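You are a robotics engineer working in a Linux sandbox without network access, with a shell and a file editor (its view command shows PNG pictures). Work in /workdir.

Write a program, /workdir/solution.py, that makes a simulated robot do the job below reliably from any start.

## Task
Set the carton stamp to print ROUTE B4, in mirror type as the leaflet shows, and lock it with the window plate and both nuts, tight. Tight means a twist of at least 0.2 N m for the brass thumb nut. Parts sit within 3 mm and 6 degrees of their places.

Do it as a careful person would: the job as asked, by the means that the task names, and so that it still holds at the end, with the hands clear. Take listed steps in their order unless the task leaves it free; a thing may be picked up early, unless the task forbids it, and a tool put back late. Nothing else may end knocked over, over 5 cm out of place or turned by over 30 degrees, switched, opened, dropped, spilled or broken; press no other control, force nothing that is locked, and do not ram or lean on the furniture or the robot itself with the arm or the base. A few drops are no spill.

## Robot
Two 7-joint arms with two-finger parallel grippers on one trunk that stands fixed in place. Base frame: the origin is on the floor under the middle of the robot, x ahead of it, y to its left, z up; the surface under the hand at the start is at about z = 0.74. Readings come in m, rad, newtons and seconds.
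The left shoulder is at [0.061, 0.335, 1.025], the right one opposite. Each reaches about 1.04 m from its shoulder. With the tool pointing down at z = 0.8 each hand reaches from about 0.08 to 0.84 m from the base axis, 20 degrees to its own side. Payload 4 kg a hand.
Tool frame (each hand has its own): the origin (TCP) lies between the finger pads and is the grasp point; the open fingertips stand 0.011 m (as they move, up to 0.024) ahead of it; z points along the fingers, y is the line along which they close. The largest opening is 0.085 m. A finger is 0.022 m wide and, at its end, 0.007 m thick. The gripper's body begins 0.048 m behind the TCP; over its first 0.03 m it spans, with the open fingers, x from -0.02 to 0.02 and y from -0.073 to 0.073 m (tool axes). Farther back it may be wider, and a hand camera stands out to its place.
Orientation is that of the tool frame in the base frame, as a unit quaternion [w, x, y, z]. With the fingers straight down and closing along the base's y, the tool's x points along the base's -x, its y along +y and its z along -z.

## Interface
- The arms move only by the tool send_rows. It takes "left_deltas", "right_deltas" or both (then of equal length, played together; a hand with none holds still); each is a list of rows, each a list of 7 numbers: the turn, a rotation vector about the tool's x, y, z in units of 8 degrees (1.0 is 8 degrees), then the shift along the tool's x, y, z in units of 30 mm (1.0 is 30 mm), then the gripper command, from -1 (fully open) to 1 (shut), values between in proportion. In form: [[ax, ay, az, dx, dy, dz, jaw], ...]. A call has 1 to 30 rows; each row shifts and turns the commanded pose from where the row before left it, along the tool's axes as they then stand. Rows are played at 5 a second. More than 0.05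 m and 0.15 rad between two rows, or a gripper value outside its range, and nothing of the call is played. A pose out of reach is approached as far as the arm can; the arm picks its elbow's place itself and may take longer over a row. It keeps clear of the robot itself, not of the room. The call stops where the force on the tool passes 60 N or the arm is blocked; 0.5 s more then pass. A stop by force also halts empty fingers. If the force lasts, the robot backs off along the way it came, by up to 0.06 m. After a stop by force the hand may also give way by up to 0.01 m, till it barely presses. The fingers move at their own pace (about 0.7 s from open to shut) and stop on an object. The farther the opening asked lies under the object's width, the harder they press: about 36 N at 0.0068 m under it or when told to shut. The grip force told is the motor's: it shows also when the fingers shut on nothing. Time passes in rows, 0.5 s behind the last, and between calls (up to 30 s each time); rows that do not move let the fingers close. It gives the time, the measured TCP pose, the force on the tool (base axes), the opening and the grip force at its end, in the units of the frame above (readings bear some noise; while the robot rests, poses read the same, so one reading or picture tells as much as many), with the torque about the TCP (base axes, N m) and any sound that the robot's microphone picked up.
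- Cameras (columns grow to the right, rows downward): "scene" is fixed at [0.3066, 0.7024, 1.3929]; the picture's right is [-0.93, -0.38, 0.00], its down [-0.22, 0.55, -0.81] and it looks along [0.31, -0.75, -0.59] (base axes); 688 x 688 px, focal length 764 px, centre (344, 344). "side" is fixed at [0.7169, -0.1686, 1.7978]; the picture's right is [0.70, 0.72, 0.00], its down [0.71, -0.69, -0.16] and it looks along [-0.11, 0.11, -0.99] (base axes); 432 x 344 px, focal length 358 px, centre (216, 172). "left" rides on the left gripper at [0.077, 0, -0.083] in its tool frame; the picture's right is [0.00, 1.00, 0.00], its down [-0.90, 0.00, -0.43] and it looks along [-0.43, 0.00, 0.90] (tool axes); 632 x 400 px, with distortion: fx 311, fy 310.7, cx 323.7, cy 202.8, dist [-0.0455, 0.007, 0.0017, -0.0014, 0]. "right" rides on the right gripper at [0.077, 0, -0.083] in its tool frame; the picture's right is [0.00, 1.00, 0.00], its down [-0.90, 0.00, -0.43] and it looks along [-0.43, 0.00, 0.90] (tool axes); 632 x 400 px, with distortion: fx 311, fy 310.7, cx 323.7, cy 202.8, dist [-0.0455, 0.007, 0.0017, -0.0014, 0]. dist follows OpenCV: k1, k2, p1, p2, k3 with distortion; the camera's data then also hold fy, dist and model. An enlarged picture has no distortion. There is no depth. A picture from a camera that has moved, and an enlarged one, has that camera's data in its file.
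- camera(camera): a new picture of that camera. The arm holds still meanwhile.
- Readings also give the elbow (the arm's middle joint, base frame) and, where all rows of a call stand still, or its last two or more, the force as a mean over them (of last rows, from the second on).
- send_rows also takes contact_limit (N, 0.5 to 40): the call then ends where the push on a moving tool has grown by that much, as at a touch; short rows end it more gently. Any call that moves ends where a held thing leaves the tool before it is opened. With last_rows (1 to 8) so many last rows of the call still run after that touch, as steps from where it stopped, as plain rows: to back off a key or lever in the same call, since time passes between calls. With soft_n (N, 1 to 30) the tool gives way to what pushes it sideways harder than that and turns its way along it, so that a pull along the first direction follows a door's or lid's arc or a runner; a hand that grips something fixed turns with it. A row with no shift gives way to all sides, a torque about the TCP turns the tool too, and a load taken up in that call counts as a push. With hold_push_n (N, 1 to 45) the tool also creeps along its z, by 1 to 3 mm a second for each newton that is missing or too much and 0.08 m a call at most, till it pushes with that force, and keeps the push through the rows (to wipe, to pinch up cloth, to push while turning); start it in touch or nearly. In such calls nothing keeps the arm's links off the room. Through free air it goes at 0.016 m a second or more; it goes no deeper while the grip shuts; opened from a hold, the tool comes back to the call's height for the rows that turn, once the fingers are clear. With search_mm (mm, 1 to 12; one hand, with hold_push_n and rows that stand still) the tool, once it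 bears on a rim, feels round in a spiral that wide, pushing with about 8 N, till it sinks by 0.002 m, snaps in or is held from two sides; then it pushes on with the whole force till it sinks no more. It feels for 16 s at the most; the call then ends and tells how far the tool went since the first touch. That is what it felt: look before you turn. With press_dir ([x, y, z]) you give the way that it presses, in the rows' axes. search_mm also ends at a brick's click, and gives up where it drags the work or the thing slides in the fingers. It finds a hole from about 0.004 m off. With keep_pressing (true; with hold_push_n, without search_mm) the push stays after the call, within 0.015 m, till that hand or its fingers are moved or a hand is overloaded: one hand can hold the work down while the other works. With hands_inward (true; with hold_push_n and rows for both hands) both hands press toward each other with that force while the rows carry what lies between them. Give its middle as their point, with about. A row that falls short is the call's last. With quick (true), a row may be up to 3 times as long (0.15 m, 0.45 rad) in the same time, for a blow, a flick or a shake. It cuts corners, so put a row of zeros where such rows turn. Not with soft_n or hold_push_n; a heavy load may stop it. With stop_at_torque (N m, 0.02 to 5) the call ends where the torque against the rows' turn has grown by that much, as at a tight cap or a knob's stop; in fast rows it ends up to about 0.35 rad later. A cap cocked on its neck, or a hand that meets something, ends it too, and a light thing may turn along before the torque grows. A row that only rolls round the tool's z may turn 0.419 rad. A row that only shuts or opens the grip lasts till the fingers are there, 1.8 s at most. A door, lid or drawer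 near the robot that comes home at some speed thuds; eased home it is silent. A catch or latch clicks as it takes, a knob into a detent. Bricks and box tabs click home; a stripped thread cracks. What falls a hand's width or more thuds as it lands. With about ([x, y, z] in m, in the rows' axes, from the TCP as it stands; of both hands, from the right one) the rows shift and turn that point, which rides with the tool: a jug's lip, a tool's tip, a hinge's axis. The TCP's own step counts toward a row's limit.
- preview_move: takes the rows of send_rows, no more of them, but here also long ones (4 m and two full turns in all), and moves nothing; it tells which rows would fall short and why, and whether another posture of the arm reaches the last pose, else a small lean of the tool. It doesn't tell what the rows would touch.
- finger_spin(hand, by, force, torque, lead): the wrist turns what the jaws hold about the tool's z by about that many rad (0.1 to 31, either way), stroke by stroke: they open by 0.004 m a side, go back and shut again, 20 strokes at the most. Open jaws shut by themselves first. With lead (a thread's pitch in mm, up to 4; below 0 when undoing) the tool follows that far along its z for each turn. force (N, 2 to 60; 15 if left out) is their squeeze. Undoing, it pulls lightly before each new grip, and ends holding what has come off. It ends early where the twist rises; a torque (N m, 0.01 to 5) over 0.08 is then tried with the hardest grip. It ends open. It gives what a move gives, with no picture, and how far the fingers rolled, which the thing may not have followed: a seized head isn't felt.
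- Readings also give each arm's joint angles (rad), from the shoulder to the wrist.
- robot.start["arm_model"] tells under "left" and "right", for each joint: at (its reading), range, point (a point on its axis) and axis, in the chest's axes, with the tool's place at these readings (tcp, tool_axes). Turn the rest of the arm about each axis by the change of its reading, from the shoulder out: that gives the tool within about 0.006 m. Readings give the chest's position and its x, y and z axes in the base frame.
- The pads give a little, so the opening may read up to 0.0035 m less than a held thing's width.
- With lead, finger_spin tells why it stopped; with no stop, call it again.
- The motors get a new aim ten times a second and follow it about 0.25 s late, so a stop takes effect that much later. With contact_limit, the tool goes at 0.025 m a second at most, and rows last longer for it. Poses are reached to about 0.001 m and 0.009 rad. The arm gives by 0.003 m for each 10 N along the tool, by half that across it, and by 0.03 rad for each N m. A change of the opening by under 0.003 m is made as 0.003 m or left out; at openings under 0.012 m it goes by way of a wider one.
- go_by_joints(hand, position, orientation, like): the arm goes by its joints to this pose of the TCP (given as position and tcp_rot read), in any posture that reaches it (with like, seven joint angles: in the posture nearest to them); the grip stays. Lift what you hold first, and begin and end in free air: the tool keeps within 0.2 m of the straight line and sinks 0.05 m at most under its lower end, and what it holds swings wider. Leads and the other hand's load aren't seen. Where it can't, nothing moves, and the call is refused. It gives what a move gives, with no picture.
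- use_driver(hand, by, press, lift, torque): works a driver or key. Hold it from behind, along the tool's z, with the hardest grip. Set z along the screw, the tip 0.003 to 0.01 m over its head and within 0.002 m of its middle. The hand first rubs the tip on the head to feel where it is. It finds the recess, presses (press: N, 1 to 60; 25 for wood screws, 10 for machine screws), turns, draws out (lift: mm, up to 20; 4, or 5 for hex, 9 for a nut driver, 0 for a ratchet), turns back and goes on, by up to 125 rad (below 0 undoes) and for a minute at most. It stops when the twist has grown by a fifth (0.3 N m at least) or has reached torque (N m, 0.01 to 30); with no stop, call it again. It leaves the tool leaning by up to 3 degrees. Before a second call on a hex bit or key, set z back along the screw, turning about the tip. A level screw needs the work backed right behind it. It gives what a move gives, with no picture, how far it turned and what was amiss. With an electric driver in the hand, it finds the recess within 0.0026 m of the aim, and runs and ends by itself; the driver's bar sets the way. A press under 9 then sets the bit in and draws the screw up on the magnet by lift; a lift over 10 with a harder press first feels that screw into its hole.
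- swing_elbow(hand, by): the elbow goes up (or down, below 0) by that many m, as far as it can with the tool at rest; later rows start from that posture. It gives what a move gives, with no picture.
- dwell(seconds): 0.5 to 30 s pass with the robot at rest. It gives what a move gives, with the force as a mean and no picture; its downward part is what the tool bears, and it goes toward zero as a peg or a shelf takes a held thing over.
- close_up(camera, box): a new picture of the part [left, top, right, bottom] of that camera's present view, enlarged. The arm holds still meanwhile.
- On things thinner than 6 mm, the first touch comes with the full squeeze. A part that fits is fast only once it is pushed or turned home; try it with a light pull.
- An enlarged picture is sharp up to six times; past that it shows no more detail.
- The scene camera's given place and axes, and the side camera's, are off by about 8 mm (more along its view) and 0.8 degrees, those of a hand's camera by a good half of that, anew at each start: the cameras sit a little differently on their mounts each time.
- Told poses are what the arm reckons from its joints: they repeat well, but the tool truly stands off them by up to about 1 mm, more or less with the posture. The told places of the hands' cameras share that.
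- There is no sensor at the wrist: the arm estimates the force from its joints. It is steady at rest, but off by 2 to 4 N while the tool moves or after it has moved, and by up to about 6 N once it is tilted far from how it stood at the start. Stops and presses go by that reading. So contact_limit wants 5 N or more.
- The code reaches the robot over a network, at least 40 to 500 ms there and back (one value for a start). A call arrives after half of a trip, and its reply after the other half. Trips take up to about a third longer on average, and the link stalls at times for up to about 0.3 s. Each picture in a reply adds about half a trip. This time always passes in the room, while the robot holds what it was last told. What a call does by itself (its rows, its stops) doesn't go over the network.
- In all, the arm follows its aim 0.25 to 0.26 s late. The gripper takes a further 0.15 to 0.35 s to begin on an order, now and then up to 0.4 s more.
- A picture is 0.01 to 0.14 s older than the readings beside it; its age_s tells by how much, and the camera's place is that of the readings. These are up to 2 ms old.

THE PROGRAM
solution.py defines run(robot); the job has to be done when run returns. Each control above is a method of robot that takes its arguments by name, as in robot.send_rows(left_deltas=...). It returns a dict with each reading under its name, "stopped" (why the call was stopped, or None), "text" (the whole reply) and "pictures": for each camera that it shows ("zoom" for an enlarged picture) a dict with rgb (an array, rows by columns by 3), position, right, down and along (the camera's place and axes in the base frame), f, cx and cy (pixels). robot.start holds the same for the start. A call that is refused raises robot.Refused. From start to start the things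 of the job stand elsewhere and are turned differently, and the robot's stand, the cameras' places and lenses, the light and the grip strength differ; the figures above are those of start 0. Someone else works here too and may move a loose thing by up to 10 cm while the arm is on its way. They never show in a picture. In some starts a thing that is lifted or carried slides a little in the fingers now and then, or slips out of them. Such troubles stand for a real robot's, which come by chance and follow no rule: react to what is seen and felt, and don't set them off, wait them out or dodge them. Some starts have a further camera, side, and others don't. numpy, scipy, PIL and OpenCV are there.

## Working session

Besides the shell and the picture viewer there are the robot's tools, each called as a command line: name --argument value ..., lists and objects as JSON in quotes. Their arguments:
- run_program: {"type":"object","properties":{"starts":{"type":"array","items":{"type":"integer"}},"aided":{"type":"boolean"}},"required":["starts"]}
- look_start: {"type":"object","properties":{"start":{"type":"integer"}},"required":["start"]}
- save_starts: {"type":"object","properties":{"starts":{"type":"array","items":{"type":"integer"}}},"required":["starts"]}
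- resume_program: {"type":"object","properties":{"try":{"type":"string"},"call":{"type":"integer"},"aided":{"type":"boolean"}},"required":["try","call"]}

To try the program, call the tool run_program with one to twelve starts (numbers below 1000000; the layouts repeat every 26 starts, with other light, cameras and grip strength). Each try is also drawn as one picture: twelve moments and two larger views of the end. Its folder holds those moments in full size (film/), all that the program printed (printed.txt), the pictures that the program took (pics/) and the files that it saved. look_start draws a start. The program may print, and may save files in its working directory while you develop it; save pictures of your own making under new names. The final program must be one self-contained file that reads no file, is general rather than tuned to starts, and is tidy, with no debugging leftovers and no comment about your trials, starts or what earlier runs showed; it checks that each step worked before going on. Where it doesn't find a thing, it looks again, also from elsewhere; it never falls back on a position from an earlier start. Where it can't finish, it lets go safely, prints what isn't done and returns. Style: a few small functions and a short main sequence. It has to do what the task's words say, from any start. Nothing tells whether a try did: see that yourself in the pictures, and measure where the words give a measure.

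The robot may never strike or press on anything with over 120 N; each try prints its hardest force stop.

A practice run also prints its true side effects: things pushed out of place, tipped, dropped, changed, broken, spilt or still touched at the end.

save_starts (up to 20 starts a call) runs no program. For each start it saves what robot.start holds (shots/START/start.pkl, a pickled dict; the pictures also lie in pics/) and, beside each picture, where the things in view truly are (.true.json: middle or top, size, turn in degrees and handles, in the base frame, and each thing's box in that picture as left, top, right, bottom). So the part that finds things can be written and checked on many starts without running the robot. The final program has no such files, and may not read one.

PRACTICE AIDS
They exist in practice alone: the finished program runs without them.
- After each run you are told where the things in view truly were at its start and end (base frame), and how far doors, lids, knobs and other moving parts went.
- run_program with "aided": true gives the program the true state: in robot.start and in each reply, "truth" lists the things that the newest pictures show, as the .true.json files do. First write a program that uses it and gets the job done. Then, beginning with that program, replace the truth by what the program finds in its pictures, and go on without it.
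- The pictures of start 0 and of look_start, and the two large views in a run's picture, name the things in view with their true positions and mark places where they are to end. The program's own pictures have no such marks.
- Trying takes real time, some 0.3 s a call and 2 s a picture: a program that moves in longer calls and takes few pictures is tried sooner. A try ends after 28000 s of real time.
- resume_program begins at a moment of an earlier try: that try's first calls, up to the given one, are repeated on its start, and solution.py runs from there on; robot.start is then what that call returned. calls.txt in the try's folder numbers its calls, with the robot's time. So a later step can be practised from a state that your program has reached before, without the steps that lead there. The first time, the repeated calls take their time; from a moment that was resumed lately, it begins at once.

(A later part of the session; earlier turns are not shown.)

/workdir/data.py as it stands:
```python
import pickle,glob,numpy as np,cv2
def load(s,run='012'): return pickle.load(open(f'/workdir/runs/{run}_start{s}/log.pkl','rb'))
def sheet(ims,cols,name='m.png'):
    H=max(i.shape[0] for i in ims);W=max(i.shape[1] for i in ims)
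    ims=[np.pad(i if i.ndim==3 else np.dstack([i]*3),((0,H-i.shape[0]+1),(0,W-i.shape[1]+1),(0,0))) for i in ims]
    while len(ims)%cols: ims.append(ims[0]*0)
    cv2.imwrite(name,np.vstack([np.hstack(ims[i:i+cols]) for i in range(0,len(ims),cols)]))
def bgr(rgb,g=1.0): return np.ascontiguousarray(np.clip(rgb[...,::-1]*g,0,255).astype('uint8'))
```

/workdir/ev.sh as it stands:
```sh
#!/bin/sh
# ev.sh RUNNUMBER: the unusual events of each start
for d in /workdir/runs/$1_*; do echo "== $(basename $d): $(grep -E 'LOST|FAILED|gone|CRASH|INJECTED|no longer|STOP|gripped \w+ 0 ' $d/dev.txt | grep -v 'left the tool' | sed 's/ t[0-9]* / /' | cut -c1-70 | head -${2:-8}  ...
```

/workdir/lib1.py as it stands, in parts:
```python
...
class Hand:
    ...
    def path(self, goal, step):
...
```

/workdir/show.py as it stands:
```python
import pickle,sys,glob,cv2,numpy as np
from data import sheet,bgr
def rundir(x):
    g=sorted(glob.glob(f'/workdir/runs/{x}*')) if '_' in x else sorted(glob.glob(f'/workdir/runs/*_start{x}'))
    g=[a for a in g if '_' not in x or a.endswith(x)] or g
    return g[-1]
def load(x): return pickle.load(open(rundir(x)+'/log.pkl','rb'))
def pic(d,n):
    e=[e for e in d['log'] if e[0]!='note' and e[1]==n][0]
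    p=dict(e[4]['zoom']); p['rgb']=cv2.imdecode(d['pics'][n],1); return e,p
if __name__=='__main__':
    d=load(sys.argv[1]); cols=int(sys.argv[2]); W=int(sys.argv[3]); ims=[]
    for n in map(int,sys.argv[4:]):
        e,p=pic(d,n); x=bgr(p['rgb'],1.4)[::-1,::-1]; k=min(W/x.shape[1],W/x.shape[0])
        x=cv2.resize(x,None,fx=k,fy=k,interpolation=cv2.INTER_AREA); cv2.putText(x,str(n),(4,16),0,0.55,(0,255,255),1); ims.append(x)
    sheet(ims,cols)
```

run_program --starts '[2003,2005,2006,2007,2013,2019,2020,2021,2023,2024,2025,2027]' --aided true

```text
start 2003: the program ran to its end; ended at 1181 s after 390 calls; force stops 0; side effects: none; picture: runs/028_start2003/film.png
truly, at the start (base frame, m): letter r block middle [0.475, 0.241, 0.758], turned -18.0 degrees; letter o block middle [0.447, -0.06, 0.758], turned 121.0 degrees; letter u block middle [0.678, -0.246, 0.758], turned -18.0 degrees; letter t block middle [0.724, 0.359, 0.758], turned -56.0 degrees; letter e block middle [0.719, -0.144, 0.758], turned -32.0 degrees; letter b block middle [0.51, 0.077, 0.758], turned -80.0 degrees; figure four block middle [0.586, -0.249, 0.758], turned 73.0 degrees; window plate middle [0.845, 0.07, 0.757], turned -90.0 degrees; brass thumb nut middle [0.574, 0.011, 0.746], turned -83.0 degrees; brass thumb nut middle [0.628, -0.102, 0.746], turned 81.0 degrees; carton stamp middle [0.715, 0.07, 0.795], turned -90.0 degrees
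truly, at the end (base frame, m): letter r block middle [0.715, 0.007, 0.832], turned -91.0 degrees; letter o block middle [0.715, 0.028, 0.832], turned -90.0 degrees; letter u block middle [0.715, 0.049, 0.832], turned -90.0 degrees; letter t block middle [0.715, 0.07, 0.832], turned -90.0 degrees; letter e block middle [0.715, 0.091, 0.832], turned -90.0 degrees; letter b block middle [0.715, 0.112, 0.832], turned -90.0 degrees; figure four block middle [0.715, 0.133, 0.832], turned -90.0 degrees; window plate middle [0.715, 0.07, 0.829], turned -91.0 degrees; brass thumb nut middle [0.715, 0.182, 0.838], turned -116.0 degrees; brass thumb nut middle [0.715, -0.042, 0.838], turned 86.0 degrees; black thumb nut middle [0.625, 0.582, 0.746], turned 90.0 degrees; figure two block middle [0.725, 0.27, 0.758], turned -96.0 degrees; black thumb nut middle [0.625, 0.64, 0.746], turned 90.0 degrees; black thumb nut middle [0.683, 0.582, 0.746], turned 90.0 degrees; figure seven block middle [0.685, -0.19, 0.758], turned -95.0 degrees; black thumb nut middle [0.683, 0.64, 0.746], turned 90.0 degrees
The stamp is set to ROUTE B4 and locked.

start 2005: the program ran to its end; ended at 1138 s after 378 calls; force stops 0; side effects: none; picture: runs/028_start2005/film.png
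truly, at the start (base frame, m): letter r block middle [0.498, 0.229, 0.758], turned -32.0 degrees; letter o block middle [0.745, -0.269, 0.758], turned -3.0 degrees; letter u block middle [0.549, -0.273, 0.758], turned 38.0 degrees; letter t block middle [0.59, -0.059, 0.758], turned 2.0 degrees; letter e block middle [0.555, 0.052, 0.758], turned -144.0 degrees; letter b block middle [0.844, -0.064, 0.758], turned -6.0 degrees; figure four block middle [0.529, -0.045, 0.758], turned 92.0 degrees; window plate middle [0.795, -0.08, 0.757], turned -90.0 degrees; brass thumb nut middle [0.623, 0.133, 0.746], turned 64.0 degrees; brass thumb nut middle [0.426, -0.339, 0.746], turned -155.0 degrees; carton stamp middle [0.665, -0.08, 0.795], turned -90.0 degrees; figure seven block middle [0.635, -0.34, 0.758], turned -95.0 degrees
truly, at the end (base frame, m): letter r block middle [0.665, -0.143, 0.832], turned -90.0 degrees; letter o block middle [0.665, -0.122, 0.832], turned -89.0 degrees; letter u block middle [0.665, -0.101, 0.832], turned -89.0 degrees; letter t block middle [0.665, -0.08, 0.832], turned -90.0 degrees; letter e block middle [0.664, -0.059, 0.832], turned -90.0 degrees; letter b block middle [0.664, -0.038, 0.832], turned -90.0 degrees; figure four block middle [0.664, -0.017, 0.832], turned -90.0 degrees; window plate middle [0.664, -0.081, 0.829], turned -90.0 degrees; brass thumb nut middle [0.664, 0.032, 0.838], turned 21.0 degrees; brass thumb nut middle [0.666, -0.192, 0.838], turned -137.0 degrees; black thumb nut middle [0.575, 0.432, 0.746], turned 90.0 degrees; black thumb nut middle [0.575, 0.49, 0.746], turned 90.0 degrees; figure seven block middle [0.635, -0.34, 0.758], turned -95.0 degrees; black thumb nut middle [0.633, 0.432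, 0.746], turned 90.0 degrees; black thumb nut middle [0.633, 0.49, 0.746], turned 90.0 degrees; arch beam middle [0.697, 0.403, 0.748], turned -90.0 degrees
The stamp is set to ROUTE B4 and locked.

start 2006: the program ran to its end; ended at 1555 s after 598 calls; force stops 0; side effects: none; picture: runs/028_start2006/film.png
truly, at the start (base frame, m): letter r block middle [0.525, 0.165, 0.758], turned 27.0 degrees; letter o block middle [0.643, -0.299, 0.758], turned 102.0 degrees; letter u block middle [0.511, -0.135, 0.758], turned -109.0 degrees; letter t block middle [0.737, 0.377, 0.758], turned 115.0 degrees; letter e block middle [0.466, 0.002, 0.758], turned 7.0 degrees; letter b block middle [0.616, 0.148, 0.758], turned -164.0 degrees; figure four block middle [0.693, -0.137, 0.758], turned 31.0 degrees; window plate middle [0.845, 0.07, 0.757], turned -90.0 degrees; brass thumb nut middle [0.64, 0.024, 0.746], turned 112.0 degrees; brass thumb nut middle [0.783, 0.214, 0.746], turned -52.0 degrees; carton stamp middle [0.715, 0.07, 0.795], turned -90.0 degrees; figure seven block middle [0.685, -0.19, 0.758], turned -95.0 degrees; figure two block middle [0.725, 0.27, 0.758], turned -96.0 degrees
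truly, at the end (base frame, m): letter r block middle [0.715, 0.006, 0.832], turned -90.0 degrees; letter o block middle [0.715, 0.028, 0.832], turned -90.0 degrees; letter u block middle [0.715, 0.049, 0.832], turned -90.0 degrees; letter t block middle [0.715, 0.07, 0.832], turned -90.0 degrees; letter e block middle [0.715, 0.091, 0.832], turned -90.0 degrees; letter b block middle [0.716, 0.112, 0.832], turned -91.0 degrees; figure four block middle [0.716, 0.133, 0.832], turned -90.0 degrees; window plate middle [0.715, 0.069, 0.829], turned -90.0 degrees; brass thumb nut middle [0.737, 0.407, 0.752], turned -139.0 degrees; brass thumb nut middle [0.715, -0.042, 0.838], turned 22.0 degrees; black thumb nut middle [0.625, 0.582, 0.746], turned 90.0 degrees; figure two block middle [0.725, 0.27, 0.758], turned -96.0 degrees; black thumb nut middle [0.625, 0.64, 0.746], turned 90.0 degrees; black thumb nut middle [0.683, 0.582, 0.746], turned 90.0 degrees; figure seven block middle [0.685, -0.19, 0.758], turned -95.0 degrees; black thumb nut middle [0.683, 0.64, 0.746], turned 90.0 degrees
Stopped: nut is not in sight. Not done: tightening the nuts, tidying up.

start 2007: the program ran to its end; ended at 1333 s after 424 calls; force stops 0; side effects: none; picture: runs/028_start2007/film.png
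truly, at the start (base frame, m): letter r block middle [0.535, 0.133, 0.758], turned 94.0 degrees; letter o block middle [0.47, 0.053, 0.758], turned 37.0 degrees; letter u block middle [0.542, -0.005, 0.758], turned 76.0 degrees; letter t block middle [0.606, 0.259, 0.758], turned 70.0 degrees; letter e block middle [0.594, -0.074, 0.758], turned -18.0 degrees; letter b block middle [0.533, 0.043, 0.758], turned -104.0 degrees; figure four block middle [0.609, -0.187, 0.758], turned 111.0 degrees; window plate middle [0.795, 0.02, 0.757], turned -90.0 degrees; brass thumb nut middle [0.616, 0.204, 0.746], turned -136.0 degrees; brass thumb nut middle [0.522, -0.161, 0.746], turned 142.0 degrees; figure two block middle [0.675, 0.22, 0.758], turned -96.0 degrees; figure seven block middle [0.635, -0.24, 0.758], turned -95.0 degrees; carton stamp middle [0.665, 0.02, 0.795], turned -90.0 degrees; letter a block middle [0.755, 0.22, 0.758], turned -88.0 degrees; arch post middle [0.77, 0.458, 0.817], turned 90.0 degrees; black thumb nut middle [0.575, 0.532, 0.746], turned 90.0 degrees
truly, at the end (base frame, m): letter r block middle [0.665, -0.043, 0.832], turned -91.0 degrees; letter o block middle [0.665, -0.022, 0.832], turned -90.0 degrees; letter u block middle [0.665, -0.001, 0.832], turned -90.0 degrees; letter t block middle [0.665, 0.019, 0.832], turned -90.0 degrees; letter e block middle [0.665, 0.04, 0.832], turned -90.0 degrees; letter b block middle [0.665, 0.062, 0.832], turned -90.0 degrees; figure four block middle [0.665, 0.082, 0.832], turned -90.0 degrees; window plate middle [0.665, 0.019, 0.829], turned -90.0 degrees; brass thumb nut middle [0.665, 0.132, 0.838], turned -174.0 degrees; brass thumb nut middle [0.665, -0.092, 0.838], turned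 163.0 degrees; black thumb nut middle [0.575, 0.532, 0.746], turned 90.0 degrees; black thumb nut middle [0.575, 0.59, 0.746], turned 90.0 degrees; figure seven block middle [0.635, -0.24, 0.758], turned -95.0 degrees; black thumb nut middle [0.633, 0.532, 0.746], turned 90.0 degrees; black thumb nut middle [0.633, 0.59, 0.746], turned 90.0 degrees; figure two block middle [0.675, 0.22, 0.758], turned -96.0 degrees
The stamp is set to ROUTE B4 and locked.

start 2013: the program ran to its end; ended at 1205 s after 347 calls; force stops 0; side effects: none; picture: runs/028_start2013/film.png
truly, at the start (base frame, m): letter r block middle [0.456, 0.191, 0.758], turned -15.0 degrees; letter o block middle [0.664, -0.092, 0.758], turned -72.0 degrees; letter u block middle [0.439, 0.084, 0.758], turned -19.0 degrees; letter t block middle [0.732, 0.199, 0.758], turned -171.0 degrees; letter e block middle [0.879, -0.168, 0.758], turned 31.0 degrees; letter b block middle [0.676, 0.377, 0.758], turned -131.0 degrees; figure four block middle [0.545, 0.164, 0.758], turned -121.0 degrees; window plate middle [0.8, 0.114, 0.757], turned -90.0 degrees; brass thumb nut middle [0.578, 0.048, 0.746], turned 5.0 degrees; brass thumb nut middle [0.581, 0.274, 0.746], turned -66.0 degrees; figure seven block middle [0.635, -0.14, 0.758], turned -95.0 degrees; figure two block middle [0.675, 0.32, 0.758], turned -96.0 degrees; carton stamp middle [0.665, 0.12, 0.795], turned -90.0 degrees
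truly, at the end (base frame, m): letter r block middle [0.665, 0.057, 0.832], turned -90.0 degrees; letter o block middle [0.666, 0.078, 0.832], turned -90.0 degrees; letter u block middle [0.666, 0.098, 0.832], turned -90.0 degrees; letter t block middle [0.665, 0.119, 0.832], turned -90.0 degrees; letter e block middle [0.665, 0.14, 0.832], turned -90.0 degrees; letter b block middle [0.665, 0.162, 0.832], turned -90.0 degrees; figure four block middle [0.665, 0.183, 0.832], turned -90.0 degrees; window plate middle [0.665, 0.12, 0.829], turned -90.0 degrees; brass thumb nut middle [0.666, 0.008, 0.838], turned 0.0 degrees; brass thumb nut middle [0.666, 0.232, 0.838], turned -135.0 degrees; figure two block middle [0.675, 0.32, 0.758], turned -96.0 degrees; black thumb nut middle [0.575, 0.632, 0.746], turned 90.0 degrees; black thumb nut middle [0.633, 0.632, 0.746], turned 90.0 degrees; figure seven block middle [0.635, -0.14, 0.758], turned -95.0 degrees; carton stamp middle [0.666, 0.12, 0.795], turned -90.0 degrees; letter a block middle [0.755, 0.32, 0.758], turned -88.0 degrees
The stamp is set to ROUTE B4 and locked.

start 2019: the program ran to its end; ended at 1260 s after 376 calls; force stops 0; side effects: none; picture: runs/028_start2019/film.png
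truly, at the start (base frame, m): letter r block middle [0.609, 0.206, 0.758], turned -74.0 degrees; letter o block middle [0.784, 0.11, 0.758], turned -88.0 degrees; letter u block middle [0.578, 0.15, 0.758], turned 162.0 degrees; letter t block middle [0.629, 0.32, 0.758], turned 2.0 degrees; letter e block middle [0.641, 0.101, 0.758], turned 163.0 degrees; letter b block middle [0.537, 0.232, 0.758], turned 69.0 degrees; figure four block middle [0.745, -0.178, 0.758], turned -88.0 degrees; window plate middle [0.845, 0.07, 0.757], turned -90.0 degrees; brass thumb nut middle [0.617, -0.141, 0.746], turned 150.0 degrees; brass thumb nut middle [0.591, 0.052, 0.746], turned -15.0 degrees; figure seven block middle [0.685, -0.19, 0.758], turned -95.0 degrees; carton stamp middle [0.715, 0.07, 0.795], turned -90.0 degrees; figure two block middle [0.725, 0.27, 0.758], turned -96.0 degrees; letter a block middle [0.805, 0.27, 0.758], turned -88.0 degrees
truly, at the end (base frame, m): letter r block middle [0.714, 0.007, 0.832], turned -90.0 degrees; letter o block middle [0.714, 0.028, 0.832], turned -90.0 degrees; letter u block middle [0.715, 0.049, 0.832], turned -90.0 degrees; letter t block middle [0.715, 0.07, 0.832], turned -91.0 degrees; letter e block middle [0.715, 0.091, 0.832], turned -91.0 degrees; letter b block middle [0.715, 0.112, 0.832], turned -90.0 degrees; figure four block middle [0.715, 0.133, 0.832], turned -90.0 degrees; window plate middle [0.715, 0.07, 0.829], turned -91.0 degrees; brass thumb nut middle [0.715, -0.042, 0.838], turned 165.0 degrees; brass thumb nut middle [0.715, 0.182, 0.838], turned -59.0 degrees; black thumb nut middle [0.625, 0.582, 0.746], turned 90.0 degrees; figure two block middle [0.725, 0.27, 0.758], turned -96.0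 degrees; black thumb nut middle [0.625, 0.64, 0.746], turned 90.0 degrees; figure seven block middle [0.685, -0.19, 0.758], turned -95.0 degrees; black thumb nut middle [0.683, 0.582, 0.746], turned 90.0 degrees; black thumb nut middle [0.683, 0.64, 0.746], turned 90.0 degrees
The stamp is set to ROUTE B4 and locked.

start 2020: the program ran to its end; ended at 683 s after 360 calls; force stops 0; side effects: none; picture: runs/028_start2020/film.png
truly, at the start (base frame, m): letter r block middle [0.451, 0.255, 0.758], turned 129.0 degrees; letter o block middle [0.746, -0.321, 0.758], turned 32.0 degrees; letter u block middle [0.763, -0.217, 0.758], turned -148.0 degrees; letter t block middle [0.584, 0.367, 0.758], turned -175.0 degrees; letter e block middle [0.554, 0.036, 0.758], turned 155.0 degrees; letter b block middle [0.616, 0.318, 0.758], turned 141.0 degrees; figure four block middle [0.564, -0.082, 0.758], turned 32.0 degrees; window plate middle [0.795, 0.02, 0.757], turned -90.0 degrees; brass thumb nut middle [0.578, 0.188, 0.746], turned 54.0 degrees; brass thumb nut middle [0.742, -0.147, 0.746], turned 129.0 degrees; figure seven block middle [0.635, -0.24, 0.758], turned -95.0 degrees; carton stamp middle [0.665, 0.02, 0.795], turned -90.0 degrees; figure two block middle [0.675, 0.22, 0.758], turned -96.0 degrees
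truly, at the end (base frame, m): letter r block middle [0.664, -0.043, 0.832], turned -90.0 degrees; letter o block middle [0.664, -0.022, 0.832], turned -90.0 degrees; letter u block middle [0.664, -0.001, 0.832], turned -90.0 degrees; letter t block middle [0.664, 0.02, 0.832], turned -90.0 degrees; letter e block middle [0.664, 0.042, 0.832], turned -90.0 degrees; letter b block middle [0.664, 0.062, 0.832], turned -90.0 degrees; figure four block middle [0.664, 0.083, 0.832], turned -90.0 degrees; window plate middle [0.664, 0.02, 0.836], turned -90.0 degrees; brass thumb nut middle [0.578, 0.188, 0.746], turned 54.0 degrees; brass thumb nut middle [0.742, -0.147, 0.746], turned 129.0 degrees; black thumb nut middle [0.575, 0.532, 0.746], turned 90.0 degrees; black thumb nut middle [0.575, 0.59, 0.746], turned 90.0 degrees; figure seven block middle [0.635, -0.24, 0.758], turned -95.0 degrees; black thumb nut middle [0.633, 0.532, 0.746], turned 90.0 degrees; black thumb nut middle [0.633, 0.59, 0.746], turned 90.0 degrees; figure two block middle [0.675, 0.22, 0.758], turned -96.0 degrees
Stopped: plate is not in sight. Not done: laying the plate, tightening the nuts, tidying up.

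start 2021: the program ran to its end; ended at 1153 s after 375 calls; force stops 0; side effects: none; picture: runs/028_start2021/film.png
truly, at the start (base frame, m): letter r block middle [0.664, 0.343, 0.758], turned -71.0 degrees; letter o block middle [0.491, -0.092, 0.758], turned -122.0 degrees; letter u block middle [0.741, -0.304, 0.758], turned -27.0 degrees; letter t block middle [0.573, 0.039, 0.758], turned -169.0 degrees; letter e block middle [0.754, -0.223, 0.758], turned -32.0 degrees; letter b block middle [0.816, 0.32, 0.758], turned 98.0 degrees; figure four block middle [0.523, -0.247, 0.758], turned 123.0 degrees; window plate middle [0.794, 0.025, 0.757], turned -89.0 degrees; brass thumb nut middle [0.563, -0.088, 0.746], turned 60.0 degrees; brass thumb nut middle [0.505, 0.144, 0.746], turned -88.0 degrees; figure seven block middle [0.635, -0.24, 0.758], turned -95.0 degrees; carton stamp middle [0.665, 0.02, 0.795], turned -90.0 degrees; figure two block middle [0.675, 0.22, 0.758], turned -96.0 degrees
truly, at the end (base frame, m): letter r block middle [0.664, -0.043, 0.832], turned -90.0 degrees; letter o block middle [0.664, -0.022, 0.832], turned -90.0 degrees; letter u block middle [0.664, -0.001, 0.832], turned -90.0 degrees; letter t block middle [0.664, 0.02, 0.832], turned -90.0 degrees; letter e block middle [0.664, 0.042, 0.832], turned -90.0 degrees; letter b block middle [0.665, 0.062, 0.832], turned -89.0 degrees; figure four block middle [0.664, 0.083, 0.832], turned -90.0 degrees; window plate middle [0.664, 0.02, 0.829], turned -90.0 degrees; brass thumb nut middle [0.665, -0.092, 0.838], turned 79.0 degrees; brass thumb nut middle [0.665, 0.132, 0.838], turned -126.0 degrees; black thumb nut middle [0.575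, 0.532, 0.746], turned 90.0 degrees; black thumb nut middle [0.575, 0.59, 0.746], turned 90.0 degrees; figure seven block middle [0.635, -0.24, 0.758], turned -95.0 degrees; black thumb nut middle [0.633, 0.532, 0.746], turned 90.0 degrees; black thumb nut middle [0.633, 0.59, 0.746], turned 90.0 degrees; arch beam middle [0.697, 0.503, 0.748], turned -90.0 degrees
The stamp is set to ROUTE B4 and locked.

start 2023: the program ran to its end; ended at 1106 s after 366 calls; force stops 0; side effects: none; picture: runs/028_start2023/film.png
truly, at the start (base frame, m): letter r block middle [0.526, 0.208, 0.758], turned 42.0 degrees; letter o block middle [0.497, 0.043, 0.758], turned 2.0 degrees; letter u block middle [0.456, -0.129, 0.758], turned 104.0 degrees; letter t block middle [0.747, -0.095, 0.758], turned 2.0 degrees; letter e block middle [0.811, -0.249, 0.758], turned -19.0 degrees; letter b block middle [0.748, 0.189, 0.758], turned 132.0 degrees; figure four block middle [0.544, -0.197, 0.758], turned -176.0 degrees; window plate middle [0.795, -0.08, 0.757], turned -90.0 degrees; brass thumb nut middle [0.428, 0.069, 0.746], turned 161.0 degrees; brass thumb nut middle [0.506, -0.148, 0.746], turned 124.0 degrees; figure two block middle [0.675, 0.12, 0.758], turned -96.0 degrees; figure seven block middle [0.635, -0.34, 0.758], turned -95.0 degrees; carton stamp middle [0.665, -0.08, 0.795], turned -90.0 degrees; black thumb nut middle [0.575, 0.432, 0.746], turned 90.0 degrees; arch post middle [0.77, 0.358, 0.817], turned 90.0 degrees; letter a block middle [0.755, 0.12, 0.758], turned -88.0 degrees
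truly, at the end (base frame, m): letter r block middle [0.664, -0.143, 0.832], turned -90.0 degrees; letter o block middle [0.665, -0.121, 0.832], turned -90.0 degrees; letter u block middle [0.665, -0.101, 0.832], turned -89.0 degrees; letter t block middle [0.665, -0.08, 0.832], turned -91.0 degrees; letter e block middle [0.665, -0.058, 0.832], turned -90.0 degrees; letter b block middle [0.665, -0.037, 0.832], turned -90.0 degrees; figure four block middle [0.665, -0.017, 0.832], turned -90.0 degrees; window plate middle [0.664, -0.08, 0.829], turned -90.0 degrees; brass thumb nut middle [0.665, 0.032, 0.838], turned 115.0 degrees; brass thumb nut middle [0.665, -0.192, 0.838], turned 135.0 degrees; black thumb nut middle [0.575, 0.432, 0.746], turned 90.0 degrees; black thumb nut middle [0.575, 0.49, 0.746], turned 90.0 degrees; figure seven block middle [0.635, -0.34, 0.758], turned -95.0 degrees; black thumb nut middle [0.633, 0.432, 0.746], turned 90.0 degrees; black thumb nut middle [0.633, 0.49, 0.746], turned 90.0 degrees; arch beam middle [0.697, 0.403, 0.748], turned -90.0 degrees
The stamp is set to ROUTE B4 and locked.

start 2024: the program ran to its end; ended at 1728 s after 505 calls; force stops 0; side effects: none; picture: runs/028_start2024/film.png
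truly, at the start (base frame, m): letter r block middle [0.566, 0.066, 0.758], turned -38.0 degrees; letter o block middle [0.521, -0.173, 0.758], turned -73.0 degrees; letter u block middle [0.586, 0.008, 0.758], turned -87.0 degrees; letter t block middle [0.536, 0.225, 0.758], turned 142.0 degrees; letter e block middle [0.74, -0.112, 0.758], turned 35.0 degrees; letter b block middle [0.707, 0.321, 0.758], turned 157.0 degrees; figure four block middle [0.693, -0.184, 0.758], turned -95.0 degrees; window plate middle [0.795, 0.02, 0.757], turned -90.0 degrees; brass thumb nut middle [0.484, -0.073, 0.746], turned -173.0 degrees; brass thumb nut middle [0.582, -0.041, 0.746], turned -26.0 degrees; carton stamp middle [0.665, 0.02, 0.795], turned -90.0 degrees; figure seven block middle [0.635, -0.24, 0.758], turned -95.0 degrees; figure two block middle [0.675, 0.22, 0.758], turned -96.0 degrees
truly, at the end (base frame, m): letter r block middle [0.664, -0.043, 0.832], turned -90.0 degrees; letter o block middle [0.664, -0.022, 0.832], turned -90.0 degrees; letter u block middle [0.664, -0.002, 0.832], turned -90.0 degrees; letter t block middle [0.664, 0.02, 0.832], turned -90.0 degrees; letter e block middle [0.664, 0.04, 0.832], turned -90.0 degrees; letter b block middle [0.664, 0.062, 0.832], turned -90.0 degrees; figure four block middle [0.665, 0.083, 0.832], turned -90.0 degrees; window plate middle [0.664, 0.02, 0.829], turned -90.0 degrees; brass thumb nut middle [0.665, 0.132, 0.838], turned 141.0 degrees; brass thumb nut middle [0.665, -0.092, 0.838], turned -83.0 degrees; black thumb nut middle [0.575, 0.532, 0.746], turned 90.0 degrees; black thumb nut middle [0.575, 0.59, 0.746], turned 90.0 degrees; figure seven block middle [0.635, -0.24, 0.758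], turned -95.0 degrees; black thumb nut middle [0.633, 0.532, 0.746], turned 90.0 degrees; black thumb nut middle [0.633, 0.59, 0.746], turned 90.0 degrees; arch beam middle [0.697, 0.504, 0.748], turned -90.0 degrees
The stamp is set to ROUTE B4 and locked.

start 2025: the program ran to its end; ended at 1449 s after 380 calls; force stops 0; side effects: none; picture: runs/028_start2025/film.png
truly, at the start (base frame, m): letter r block middle [0.603, 0.331, 0.758], turned -126.0 degrees; letter o block middle [0.431, -0.09, 0.758], turned -77.0 degrees; letter u block middle [0.544, -0.003, 0.758], turned -67.0 degrees; letter t block middle [0.734, -0.1, 0.758], turned -55.0 degrees; letter e block middle [0.583, -0.103, 0.758], turned 35.0 degrees; letter b block middle [0.576, 0.157, 0.758], turned 179.0 degrees; figure four block middle [0.75, -0.227, 0.758], turned -119.0 degrees; window plate middle [0.795, -0.03, 0.757], turned -90.0 degrees; brass thumb nut middle [0.577, 0.098, 0.746], turned 111.0 degrees; brass thumb nut middle [0.469, 0.002, 0.746], turned 79.0 degrees; figure two block middle [0.675, 0.17, 0.758], turned -96.0 degrees; carton stamp middle [0.665, -0.03, 0.795], turned -90.0 degrees; letter a block middle [0.755, 0.17, 0.758], turned -88.0 degrees
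truly, at the end (base frame, m): letter r block middle [0.664, -0.093, 0.832], turned -90.0 degrees; letter o block middle [0.665, -0.072, 0.832], turned -90.0 degrees; letter u block middle [0.665, -0.052, 0.832], turned -90.0 degrees; letter t block middle [0.665, -0.03, 0.832], turned -90.0 degrees; letter e block middle [0.665, -0.009, 0.832], turned -90.0 degrees; letter b block middle [0.665, 0.012, 0.832], turned -90.0 degrees; figure four block middle [0.665, 0.033, 0.832], turned -90.0 degrees; window plate middle [0.665, -0.031, 0.829], turned -91.0 degrees; brass thumb nut middle [0.665, 0.082, 0.838], turned 50.0 degrees; brass thumb nut middle [0.665, -0.142, 0.838], turned 87.0 degrees; black thumb nut middle [0.575, 0.482, 0.746], turned 90.0 degrees; black thumb nut middle [0.575, 0.54, 0.746], turned 90.0 degrees; figure seven block middle [0.635, -0.29, 0.758], turned -95.0 degrees; black thumb nut middle [0.633, 0.482, 0.746], turned 90.0 degrees; black thumb nut middle [0.633, 0.54, 0.746], turned 90.0 degrees; arch beam middle [0.697, 0.453, 0.748], turned -90.0 degrees
The stamp is set to ROUTE B4 and locked.

start 2027: the program ran to its end; ended at 780 s after 375 calls; force stops 0; side effects: none; picture: runs/028_start2027/film.png
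truly, at the start (base frame, m): letter r block middle [0.818, 0.221, 0.758], turned -81.0 degrees; letter o block middle [0.511, -0.169, 0.758], turned -43.0 degrees; letter u block middle [0.576, -0.022, 0.758], turned 112.0 degrees; letter t block middle [0.717, 0.215, 0.758], turned 59.0 degrees; letter e block middle [0.578, -0.099, 0.758], turned -173.0 degrees; letter b block middle [0.591, 0.285, 0.758], turned -13.0 degrees; figure four block middle [0.667, -0.238, 0.758], turned -172.0 degrees; window plate middle [0.795, -0.03, 0.757], turned -90.0 degrees; brass thumb nut middle [0.497, 0.097, 0.746], turned 95.0 degrees; brass thumb nut middle [0.58, 0.119, 0.746], turned 138.0 degrees; carton stamp middle [0.665, -0.03, 0.795], turned -90.0 degrees; figure seven block middle [0.635, -0.29, 0.758], turned -95.0 degrees
truly, at the end (base frame, m): letter r block middle [0.665, -0.092, 0.832], turned -90.0 degrees; letter o block middle [0.665, -0.071, 0.832], turned -90.0 degrees; letter u block middle [0.665, -0.05, 0.832], turned -90.0 degrees; letter t block middle [0.665, -0.029, 0.832], turned -90.0 degrees; letter e block middle [0.665, -0.008, 0.832], turned -90.0 degrees; letter b block middle [0.665, 0.013, 0.832], turned -90.0 degrees; figure four block middle [0.665, 0.034, 0.832], turned -90.0 degrees; window plate middle [0.664, -0.03, 0.836], turned -90.0 degrees; brass thumb nut middle [0.497, 0.097, 0.746], turned 95.0 degrees; brass thumb nut middle [0.58, 0.119, 0.746], turned 138.0 degrees; black thumb nut middle [0.575, 0.482, 0.746], turned 90.0 degrees; black thumb nut middle [0.575, 0.54, 0.746], turned 90.0 degrees; figure seven block middle [0.635, -0.29, 0.758], turned -95.0 degrees; black thumb nut middle [0.633, 0.482, 0.746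], turned 90.0 degrees; black thumb nut middle [0.633, 0.54, 0.746], turned 90.0 degrees; arch beam middle [0.697, 0.453, 0.748], turned -90.0 degrees
Stopped: plate is not in sight. Not done: laying the plate, tightening the nuts, tidying up.
```

```bash
cd /workdir; ./ev.sh 028; for s in 2020 2027; do echo == $s; sed -n '/plan plate/,$p' runs/028_start$s/dev.txt | grep -v -E " set |tuck" | cut -c1-120 | head -24; done; python - <<'E'
from show import *
import glob
for r in sorted(glob.glob('runs/02[1368]_*')):
    d=pickle.load(open(r+'/log.pkl','rb')); L=d['log']
    for i,e in enumerate(L):
        if e[0]=='note' and e[2][0]=='gripped' and e[2][1]=='plate' and e[2][2]>0.04:
            plan=[x for x in L[:i] if x[0]=='note' and x[2][0]=='plan'][-1][2]
            t=[x for x in L[i:] if x[0]=='note' and x[2][0] in('touch','height','LOST')][:2]
            if plan[3] and t[0][2][0]=='touch': print(r[5:],plan[2][0],'lean %.0f'%plan[6],'touch',np.round(t[0][2][2],1),'slack %.0f'%t[0][2][3],t[1][2][0],np.round(t[1][2][1],1) if t[1][2][0]=='height' else '')
E
```

```text
== 028_start2003: 
== 028_start2005: 
== 028_start2006: #253 LOST nut [0.64  0.025 0.841];#268 LOST nut [0.541 0.001 0.93 ];#309 LOST nut [0.512 0.004 0.86 ];#442 LOST nut [0.419 0.131 0.876];#460 LOST nut [0.527 0.032 0.854];#496 FAILED nut is not in sight;#529 FAILED nut is not in sight;#562 FAILED nut is not in sight;
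== 028_start2007: #70 no longer fits True;#213 LOST plate [0.794 0.026 0.856];#233 LOST plate [0.798 0.012 0.857];
== 028_start2013: 
== 028_start2019: 
== 028_start2020: #239 LOST plate [0.419 0.391 0.979];#272 FAILED plate is not in sight;#300 FAILED plate is not in sight;#330 FAILED plate is not in sight;#358 FAILED plate is not in sight;
== 028_start2021: 
== 028_start2023: 
== 028_start2024: #214 LOST B [0.692 0.225 0.93 ];#231 STOP send_rows row 2 (left hand): the arm was blocked (hand on so;#231 FAILED the left hand did not get where it was sent (row 2 (left h;#242 LOST B [0.669 0.263 0.93 ];
== 028_start2025: 
== 028_start2027: #254 LOST plate [ 0.42 -0.39  0.98];#286 FAILED plate is not in sight;#316 FAILED plate is not in sight;#345 FAILED plate is not in sight;#374 FAILED plate is not in sight;
== 2020
#214 t398 plan plate left True 3.719 0.046 13.57 0 [0.795 0.019 0.757]
#218 t405 seen plate (0.0001693 0.3799)
#222 t414 gripped plate 0.0461 [-0.  -0.3 -0. ]
#226 t423 touch [0. 0.] [ 0.3 -0.9 10.1] 17.81
#235 t442 height 6.695
#239 t450 height 6.995
#239 t450 LOST plate [0.419 0.391 0.979]
#244 t460 strays plate ()
#246 t463 strays plate ()
#251 t475 strays plate ()
#255 t477 strays plate ()
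#259 t488 strays plate ()
#261 t491 strays plate ()
#263 t494 strays plate ()
#268 t504 strays plate ()
#270 t507 strays plate ()
#272 t510 strays plate ()
#272 t510 FAILED plate is not in sight
#276 t520 strays plate ()
#278 t522 strays plate ()
#282 t532 strays plate ()
#284 t534 strays plate ()
#288 t544 strays plate ()
#290 t547 strays plate ()
== 2027
#229 t470 plan plate right True 3.748 0.046 13.57 0 [ 0.796 -0.031  0.757]
#233 t478 seen plate (0.001938 0.1567)
#237 t488 gripped plate 0.0459 [-0.3  0.8 -0.1]
#241 t498 touch [0. 0.] [0.2 0.3 9.7] 17.87
#250 t519 height 7.131
#254 t527 height 7.331
#254 t527 LOST plate [ 0.42 -0.39  0.98]
#259 t539 strays plate ()
#261 t541 strays plate ()
#266 t554 strays plate ()
#268 t556 strays plate ()
#272 t567 strays plate ()
#274 t570 strays plate ()
#276 t574 strays plate ()
#280 t584 strays plate ()
#284 t587 strays plate ()
#286 t592 strays plate ()
#286 t592 FAILED plate is not in sight
#290 t602 strays plate ()
#292 t605 strays plate ()
#297 t615 strays plate ()
#299 t619 strays plate ()
#303 t629 strays plate ()
#305 t632 strays plate ()
021_start46 l lean 10 touch [0.4 0.2 4.6] slack 13 height -1.0
021_start47 r lean 10 touch [ 0.6  0.1 10.4] slack 17 height 1.3
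021_start48 l lean 18 touch [-0.   0.9  8.1] slack 15 height -0.4
021_start49 r lean 14 touch [ 0.8  0.1 10.4] slack 18 height -0.4
021_start50 l lean 14 touch [ 0.  -0.9 15.6] slack 17 height -0.6
021_start51 r lean 14 touch [0.3 0.2 9.2] slack 18 height -1.0
021_start55 r lean 10 touch [0.8 0.1 8.9] slack 16 height 6.8
021_start55 r lean 0 touch [ 0.4  0.8 -0.1] slack 6 height -0.1
021_start56 l lean 22 touch [ 0.7  0.6 11.2] slack 18 height 0.2
021_start57 l lean 24 touch [0.3 0.5 3.4] slack 10 height -0.5
023_start104 r lean 14 touch [0.6 0.1 9.3] slack 18 height -0.8
023_start106 l lean 11 touch [ 0.7 -0.4  6.5] slack 15 height -1.4
023_start110 r lean 10 touch [0.5 0.  8.6] slack 17 height -0.8
023_start111 r lean 28 touch [ 0.5 -0.1  8.9] slack 17 height -0.2
023_start112 l lean 12 touch [0.  0.  8.4] slack 17 height -1.0
023_start113 r lean 12 touch [ 0.5 -0.2  8. ] slack 16 height -0.6
023_start114 l lean 18 touch [0. 0. 8.] slack 16 height -0.9
023_start116 l lean 14 touch [0.3 0.2 9.6] slack 17 height 7.0
023_start117 l lean 14 touch [0.2 0.4 9.3] slack 17 height -0.9
023_start118 r lean 14 touch [0.3 0.5 9.9] slack 18 height -0.6
023_start119 l lean 18 touch [ 0.2 -0.2  7.6] slack 15 height -0.9
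023_start120 l lean 12 touch [ 0.2 -0.5  7.6] slack 16 height -0.8
026_start106 l lean 11 touch [0.8 0.  5.9] slack 15 height -1.9
026_start110 r lean 10 touch [ 0.7 -0.1  7.6] slack 15 height -0.7
026_start111 r lean 28 touch [ 0.1 -0.2  8.8] slack 17 height 6.9
026_start111 r lean 8 touch [ 0.8 -0.2 -0. ] slack 6 height -0.3
028_start2003 l lean 22 touch [ 0.6  0.1 10.2] slack 18 height -0.5
028_start2005 r lean 10 touch [ 0.6 -0.4  8.5] slack 17 height -0.7
028_start2006 l lean 22 touch [0.6 0.2 9.6] slack 18 height -0.4
028_start2007 l lean 19 touch [ 0.4  0.5 10.1] slack 18 height -1.4
028_start2013 l lean 11 touch [ 0.3 -0.4  7. ] slack 14 height -0.1
028_start2019 l lean 22 touch [0.3 1.2 9.2] slack 17 height -0.7
028_start2020 l lean 14 touch [ 0.3 -0.9 10.1] slack 18 height 6.7
028_start2021 l lean 14 touch [0.4 0.2 9.4] slack 18 height -0.9
028_start2023 r lean 10 touch [ 0.9 -0.2  7.8] slack 16 height -0.4
028_start2024 l lean 14 touch [0.2 0.3 8.7] slack 17 height 6.8
028_start2025 r lean 14 touch [0.6 0.2 9.2] slack 17 height 0.1
028_start2027 r lean 14 touch [0.2 0.3 9.7] slack 18 height 7.1
```

```bash
cd /workdir && python - <<'E'
from show import *
for r,a,b in (('028_start2020',222,246),('028_start2024',0,0),('023_start116',0,0),('028_start2027',237,256)):
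    d=load(r)
    if not a:
        a=[e[1] for e in d['log'] if e[0]=='note' and e[2][0]=='gripped' and e[2][1]=='plate'][-1]; b=a+18
    print(r)
    for e in d['log']:
        if e[0]!='note' and a+3<=e[1]<=b:
            h='left' if 'left_deltas' in e[2] or e[2].get('camera')=='left' else 'right'
            t=[(t['centre'],t['tilt'],t['foot_top_z']) for t in e[3].get('truth',[]) if 'plate' in t['name']]
            print(' ',e[1],e[0][:5],h[0],e[3].get(h+'_position'),e[3].get(h+'_grip_width'),t)
E
python show.py 026_start111 3 500 244 247 251 2>&1 | tail -1; python - <<'E'
import sys; sys.path.insert(0,'/workdir')
from show import *
d=load('026_start111'); print([e[1] for e in d['log'] if e[0]=='close_up' and 236<e[1]<256])
E
```

```text
028_start2020
  225 send_ l [0.661, 0.022, 0.8768] 0.0461 [([0.663, 0.02, 0.864], 0, [0.861, 0.868])]
  226 send_ l [0.6614, 0.0217, 0.8515] 0.0461 [([0.663, 0.02, 0.839], 2, [0.831, 0.847])]
  227 send_ l [0.6614, 0.0218, 0.8516] 0.054 [([0.664, 0.02, 0.836], 4, [0.824, 0.847])]
  228 send_ l [0.6607, 0.022, 0.931] 0.054 [([0.664, 0.02, 0.836], 4, [0.824, 0.847])]
  229 send_ l [0.4196, 0.3917, 0.9787] 0.054 [([0.664, 0.02, 0.836], 4, [0.824, 0.847])]
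  230 send_ r [0.4199, -0.3899, 0.9796] 0.028 [([0.664, 0.02, 0.836], 4, [0.824, 0.847])]
  231 send_ r [0.5948, -0.0969, 0.9443] 0.028 [([0.664, 0.02, 0.836], 4, [0.824, 0.847])]
  232 send_ r [0.6648, 0.0201, 0.931] 0.028 [([0.664, 0.02, 0.836], 4, [0.824, 0.847])]
  233 send_ r [0.6643, 0.0199, 0.8815] 0.028 [([0.664, 0.02, 0.836], 4, [0.824, 0.847])]
  234 send_ r [0.6641, 0.0199, 0.8629] 0.0284 [([0.664, 0.02, 0.835], 4, [0.824, 0.847])]
  235 send_ r [0.6646, 0.0201, 0.9308] 0.028 [([0.664, 0.02, 0.836], 4, [0.824, 0.847])]
  236 send_ r [0.6642, 0.0205, 0.9301] 0.028 [([0.664, 0.02, 0.836], 4, [0.824, 0.847])]
  237 send_ r [0.6641, 0.02, 0.8813] 0.028 [([0.664, 0.02, 0.836], 4, [0.824, 0.847])]
  238 send_ r [0.6638, 0.0199, 0.8632] 0.0284 [([0.664, 0.02, 0.835], 4, [0.824, 0.847])]
  239 send_ r [0.6641, 0.0209, 0.9302] 0.028 [([0.664, 0.02, 0.836], 4, [0.824, 0.847])]
  240 send_ r [0.4908, -0.2743, 0.9653] 0.028 [([0.664, 0.02, 0.836], 4, [0.824, 0.847])]
  241 send_ r [0.4204, -0.3908, 0.9788] 0.028 [([0.664, 0.02, 0.836], 4, [0.824, 0.847])]
  242 send_ l [0.4199, 0.3914, 0.9786] 0.0853 [([0.664, 0.02, 0.836], 4, [0.824, 0.847])]
  243 send_ l [0.6704, 0.1703, 1.0596] 0.0853 [([0.664, 0.02, 0.836], 4, [0.824, 0.847])]
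  244 close l None None [([0.664, 0.02, 0.836], 4, [0.824, 0.847])]
  245 send_ l [0.5298, 0.1017, 1.0397] 0.0853 [([0.664, 0.02, 0.836], 4, [0.824, 0.847])]
  246 close l None None [([0.664, 0.02, 0.836], 4, [0.824, 0.847])]
028_start2024
  349 send_ l [0.66, 0.023, 0.8779] 0.046 [([0.663, 0.021, 0.865], 0, [0.861, 0.868])]
  350 send_ l [0.6608, 0.0233, 0.8509] 0.046 [([0.664, 0.021, 0.838], 3, [0.828, 0.847])]
  351 send_ l [0.66, 0.0228, 0.8509] 0.054 [([0.664, 0.021, 0.836], 4, [0.824, 0.847])]
  352 send_ l [0.6603, 0.0237, 0.9301] 0.054 [([0.664, 0.021, 0.836], 4, [0.824, 0.847])]
  353 send_ l [0.4208, 0.3919, 0.9785] 0.054 [([0.664, 0.021, 0.836], 4, [0.824, 0.847])]
  354 send_ r [0.421, -0.3903, 0.9797] 0.0283 [([0.664, 0.021, 0.836], 4, [0.824, 0.847])]
  355 send_ r [0.595, -0.0971, 0.9433] 0.0283 [([0.664, 0.021, 0.836], 4, [0.824, 0.847])]
  356 send_ r [0.6648, 0.0204, 0.9298] 0.0283 [([0.664, 0.021, 0.836], 4, [0.824, 0.847])]
  357 send_ r [0.6649, 0.02, 0.8801] 0.0283 [([0.664, 0.021, 0.836], 4, [0.824, 0.847])]
  358 send_ r [0.6651, 0.0198, 0.8627] 0.0283 [([0.664, 0.021, 0.835], 4, [0.824, 0.847])]
  359 send_ r [0.6649, 0.0202, 0.9298] 0.0283 [([0.664, 0.021, 0.836], 4, [0.824, 0.847])]
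  360 send_ r [0.6648, 0.0205, 0.9295] 0.0283 [([0.664, 0.021, 0.836], 4, [0.824, 0.847])]
  361 send_ r [0.6648, 0.0206, 0.881] 0.0283 [([0.664, 0.021, 0.836], 4, [0.824, 0.847])]
  362 send_ r [0.665, 0.0202, 0.8556] 0.0283 [([0.666, 0.021, 0.829], 0, [0.826, 0.832])]
  363 send_ r [0.6643, 0.0207, 0.9242] 0.0283 [([0.666, 0.021, 0.829], 0, [0.826, 0.832])]
  364 send_ r [0.6651, 0.0195, 0.9299] 0.0283 [([0.666, 0.021, 0.829], 0, [0.826, 0.832])]
023_start116
  247 send_ l [0.6599, 0.0219, 0.8777] 0.0458 [([0.663, 0.021, 0.865], 0, [0.862, 0.868])]
  248 send_ l [0.6606, 0.0216, 0.8516] 0.0458 [([0.664, 0.02, 0.839], 3, [0.83, 0.847])]
  249 send_ l [0.6602, 0.0213, 0.8516] 0.0539 [([0.664, 0.02, 0.836], 4, [0.824, 0.847])]
  250 send_ l [0.6603, 0.0215, 0.9303] 0.0539 [([0.664, 0.02, 0.836], 4, [0.824, 0.847])]
  251 send_ l [0.4206, 0.3915, 0.9809] 0.0539 [([0.664, 0.02, 0.836], 4, [0.824, 0.847])]
  252 send_ r [0.4203, -0.3904, 0.9793] 0.0276 [([0.664, 0.02, 0.836], 4, [0.824, 0.847])]
  253 send_ r [0.5943, -0.0981, 0.9447] 0.0276 [([0.664, 0.02, 0.836], 4, [0.824, 0.847])]
  254 send_ r [0.6642, 0.0197, 0.9308] 0.0276 [([0.664, 0.02, 0.836], 4, [0.824, 0.847])]
  255 send_ r [0.6651, 0.0193, 0.8813] 0.0276 [([0.664, 0.02, 0.836], 4, [0.824, 0.847])]
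  256 send_ r [0.6651, 0.0201, 0.8629] 0.0276 [([0.665, 0.02, 0.829], 0, [0.826, 0.832])]
  257 send_ r [0.665, 0.0205, 0.9299] 0.0276 [([0.665, 0.02, 0.829], 0, [0.826, 0.832])]
  258 send_ r [0.665, 0.0205, 0.9299] 0.0276 [([0.665, 0.02, 0.829], 0, [0.826, 0.832])]
  259 send_ r [0.6648, 0.0204, 0.8809] 0.0276 [([0.665, 0.02, 0.829], 0, [0.826, 0.832])]
  260 send_ r [0.6653, 0.0208, 0.8562] 0.0276 [([0.665, 0.02, 0.829], 0, [0.826, 0.832])]
  261 send_ r [0.6652, 0.0206, 0.9303] 0.0276 [([0.665, 0.02, 0.829], 0, [0.826, 0.832])]
  262 send_ r [0.6652, 0.0206, 0.9299] 0.0388 [([0.665, 0.02, 0.829], 0, [0.826, 0.832])]
028_start2027
  240 send_ r [0.6608, -0.0319, 0.8773] 0.0459 [([0.663, -0.03, 0.865], 0, [0.862, 0.868])]
  241 send_ r [0.6611, -0.0315, 0.8511] 0.0459 [([0.664, -0.03, 0.839], 2, [0.831, 0.847])]
  242 send_ r [0.6611, -0.0315, 0.8512] 0.0541 [([0.664, -0.03, 0.836], 4, [0.824, 0.847])]
  243 send_ r [0.6607, -0.0315, 0.9302] 0.0541 [([0.664, -0.03, 0.836], 4, [0.824, 0.847])]
  244 send_ r [0.4757, -0.3074, 0.9692] 0.0541 [([0.664, -0.03, 0.836], 4, [0.824, 0.847])]
  245 send_ r [0.4201, -0.39, 0.9799] 0.0541 [([0.664, -0.03, 0.836], 4, [0.824, 0.847])]
  246 send_ l [0.4205, 0.3917, 0.9795] 0.0284 [([0.664, -0.03, 0.836], 4, [0.824, 0.847])]
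  247 send_ l [0.6644, -0.03, 0.9298] 0.0284 [([0.664, -0.03, 0.836], 4, [0.824, 0.847])]
  248 send_ l [0.6644, -0.0299, 0.8803] 0.0284 [([0.664, -0.03, 0.836], 4, [0.824, 0.847])]
  249 send_ l [0.6646, -0.0297, 0.8629] 0.0284 [([0.664, -0.03, 0.835], 4, [0.824, 0.847])]
  250 send_ l [0.6645, -0.0303, 0.9297] 0.0284 [([0.664, -0.03, 0.836], 4, [0.824, 0.847])]
  251 send_ l [0.6652, -0.0289, 0.9294] 0.0284 [([0.664, -0.03, 0.836], 4, [0.824, 0.847])]
  252 send_ l [0.6651, -0.0298, 0.8806] 0.0284 [([0.664, -0.03, 0.836], 4, [0.824, 0.847])]
  253 send_ l [0.6655, -0.0296, 0.8631] 0.0284 [([0.664, -0.03, 0.835], 4, [0.824, 0.847])]
  254 send_ l [0.6653, -0.0304, 0.9293] 0.0284 [([0.664, -0.03, 0.836], 4, [0.824, 0.847])]
  255 send_ l [0.4203, 0.3912, 0.9791] 0.0284 [([0.664, -0.03, 0.836], 4, [0.824, 0.847])]
  256 send_ r [0.4198, -0.3898, 0.9799] 0.0851 [([0.664, -0.03, 0.836], 4, [0.824, 0.847])]
KeyError: 'zoom'
[240, 243, 247, 251]
```

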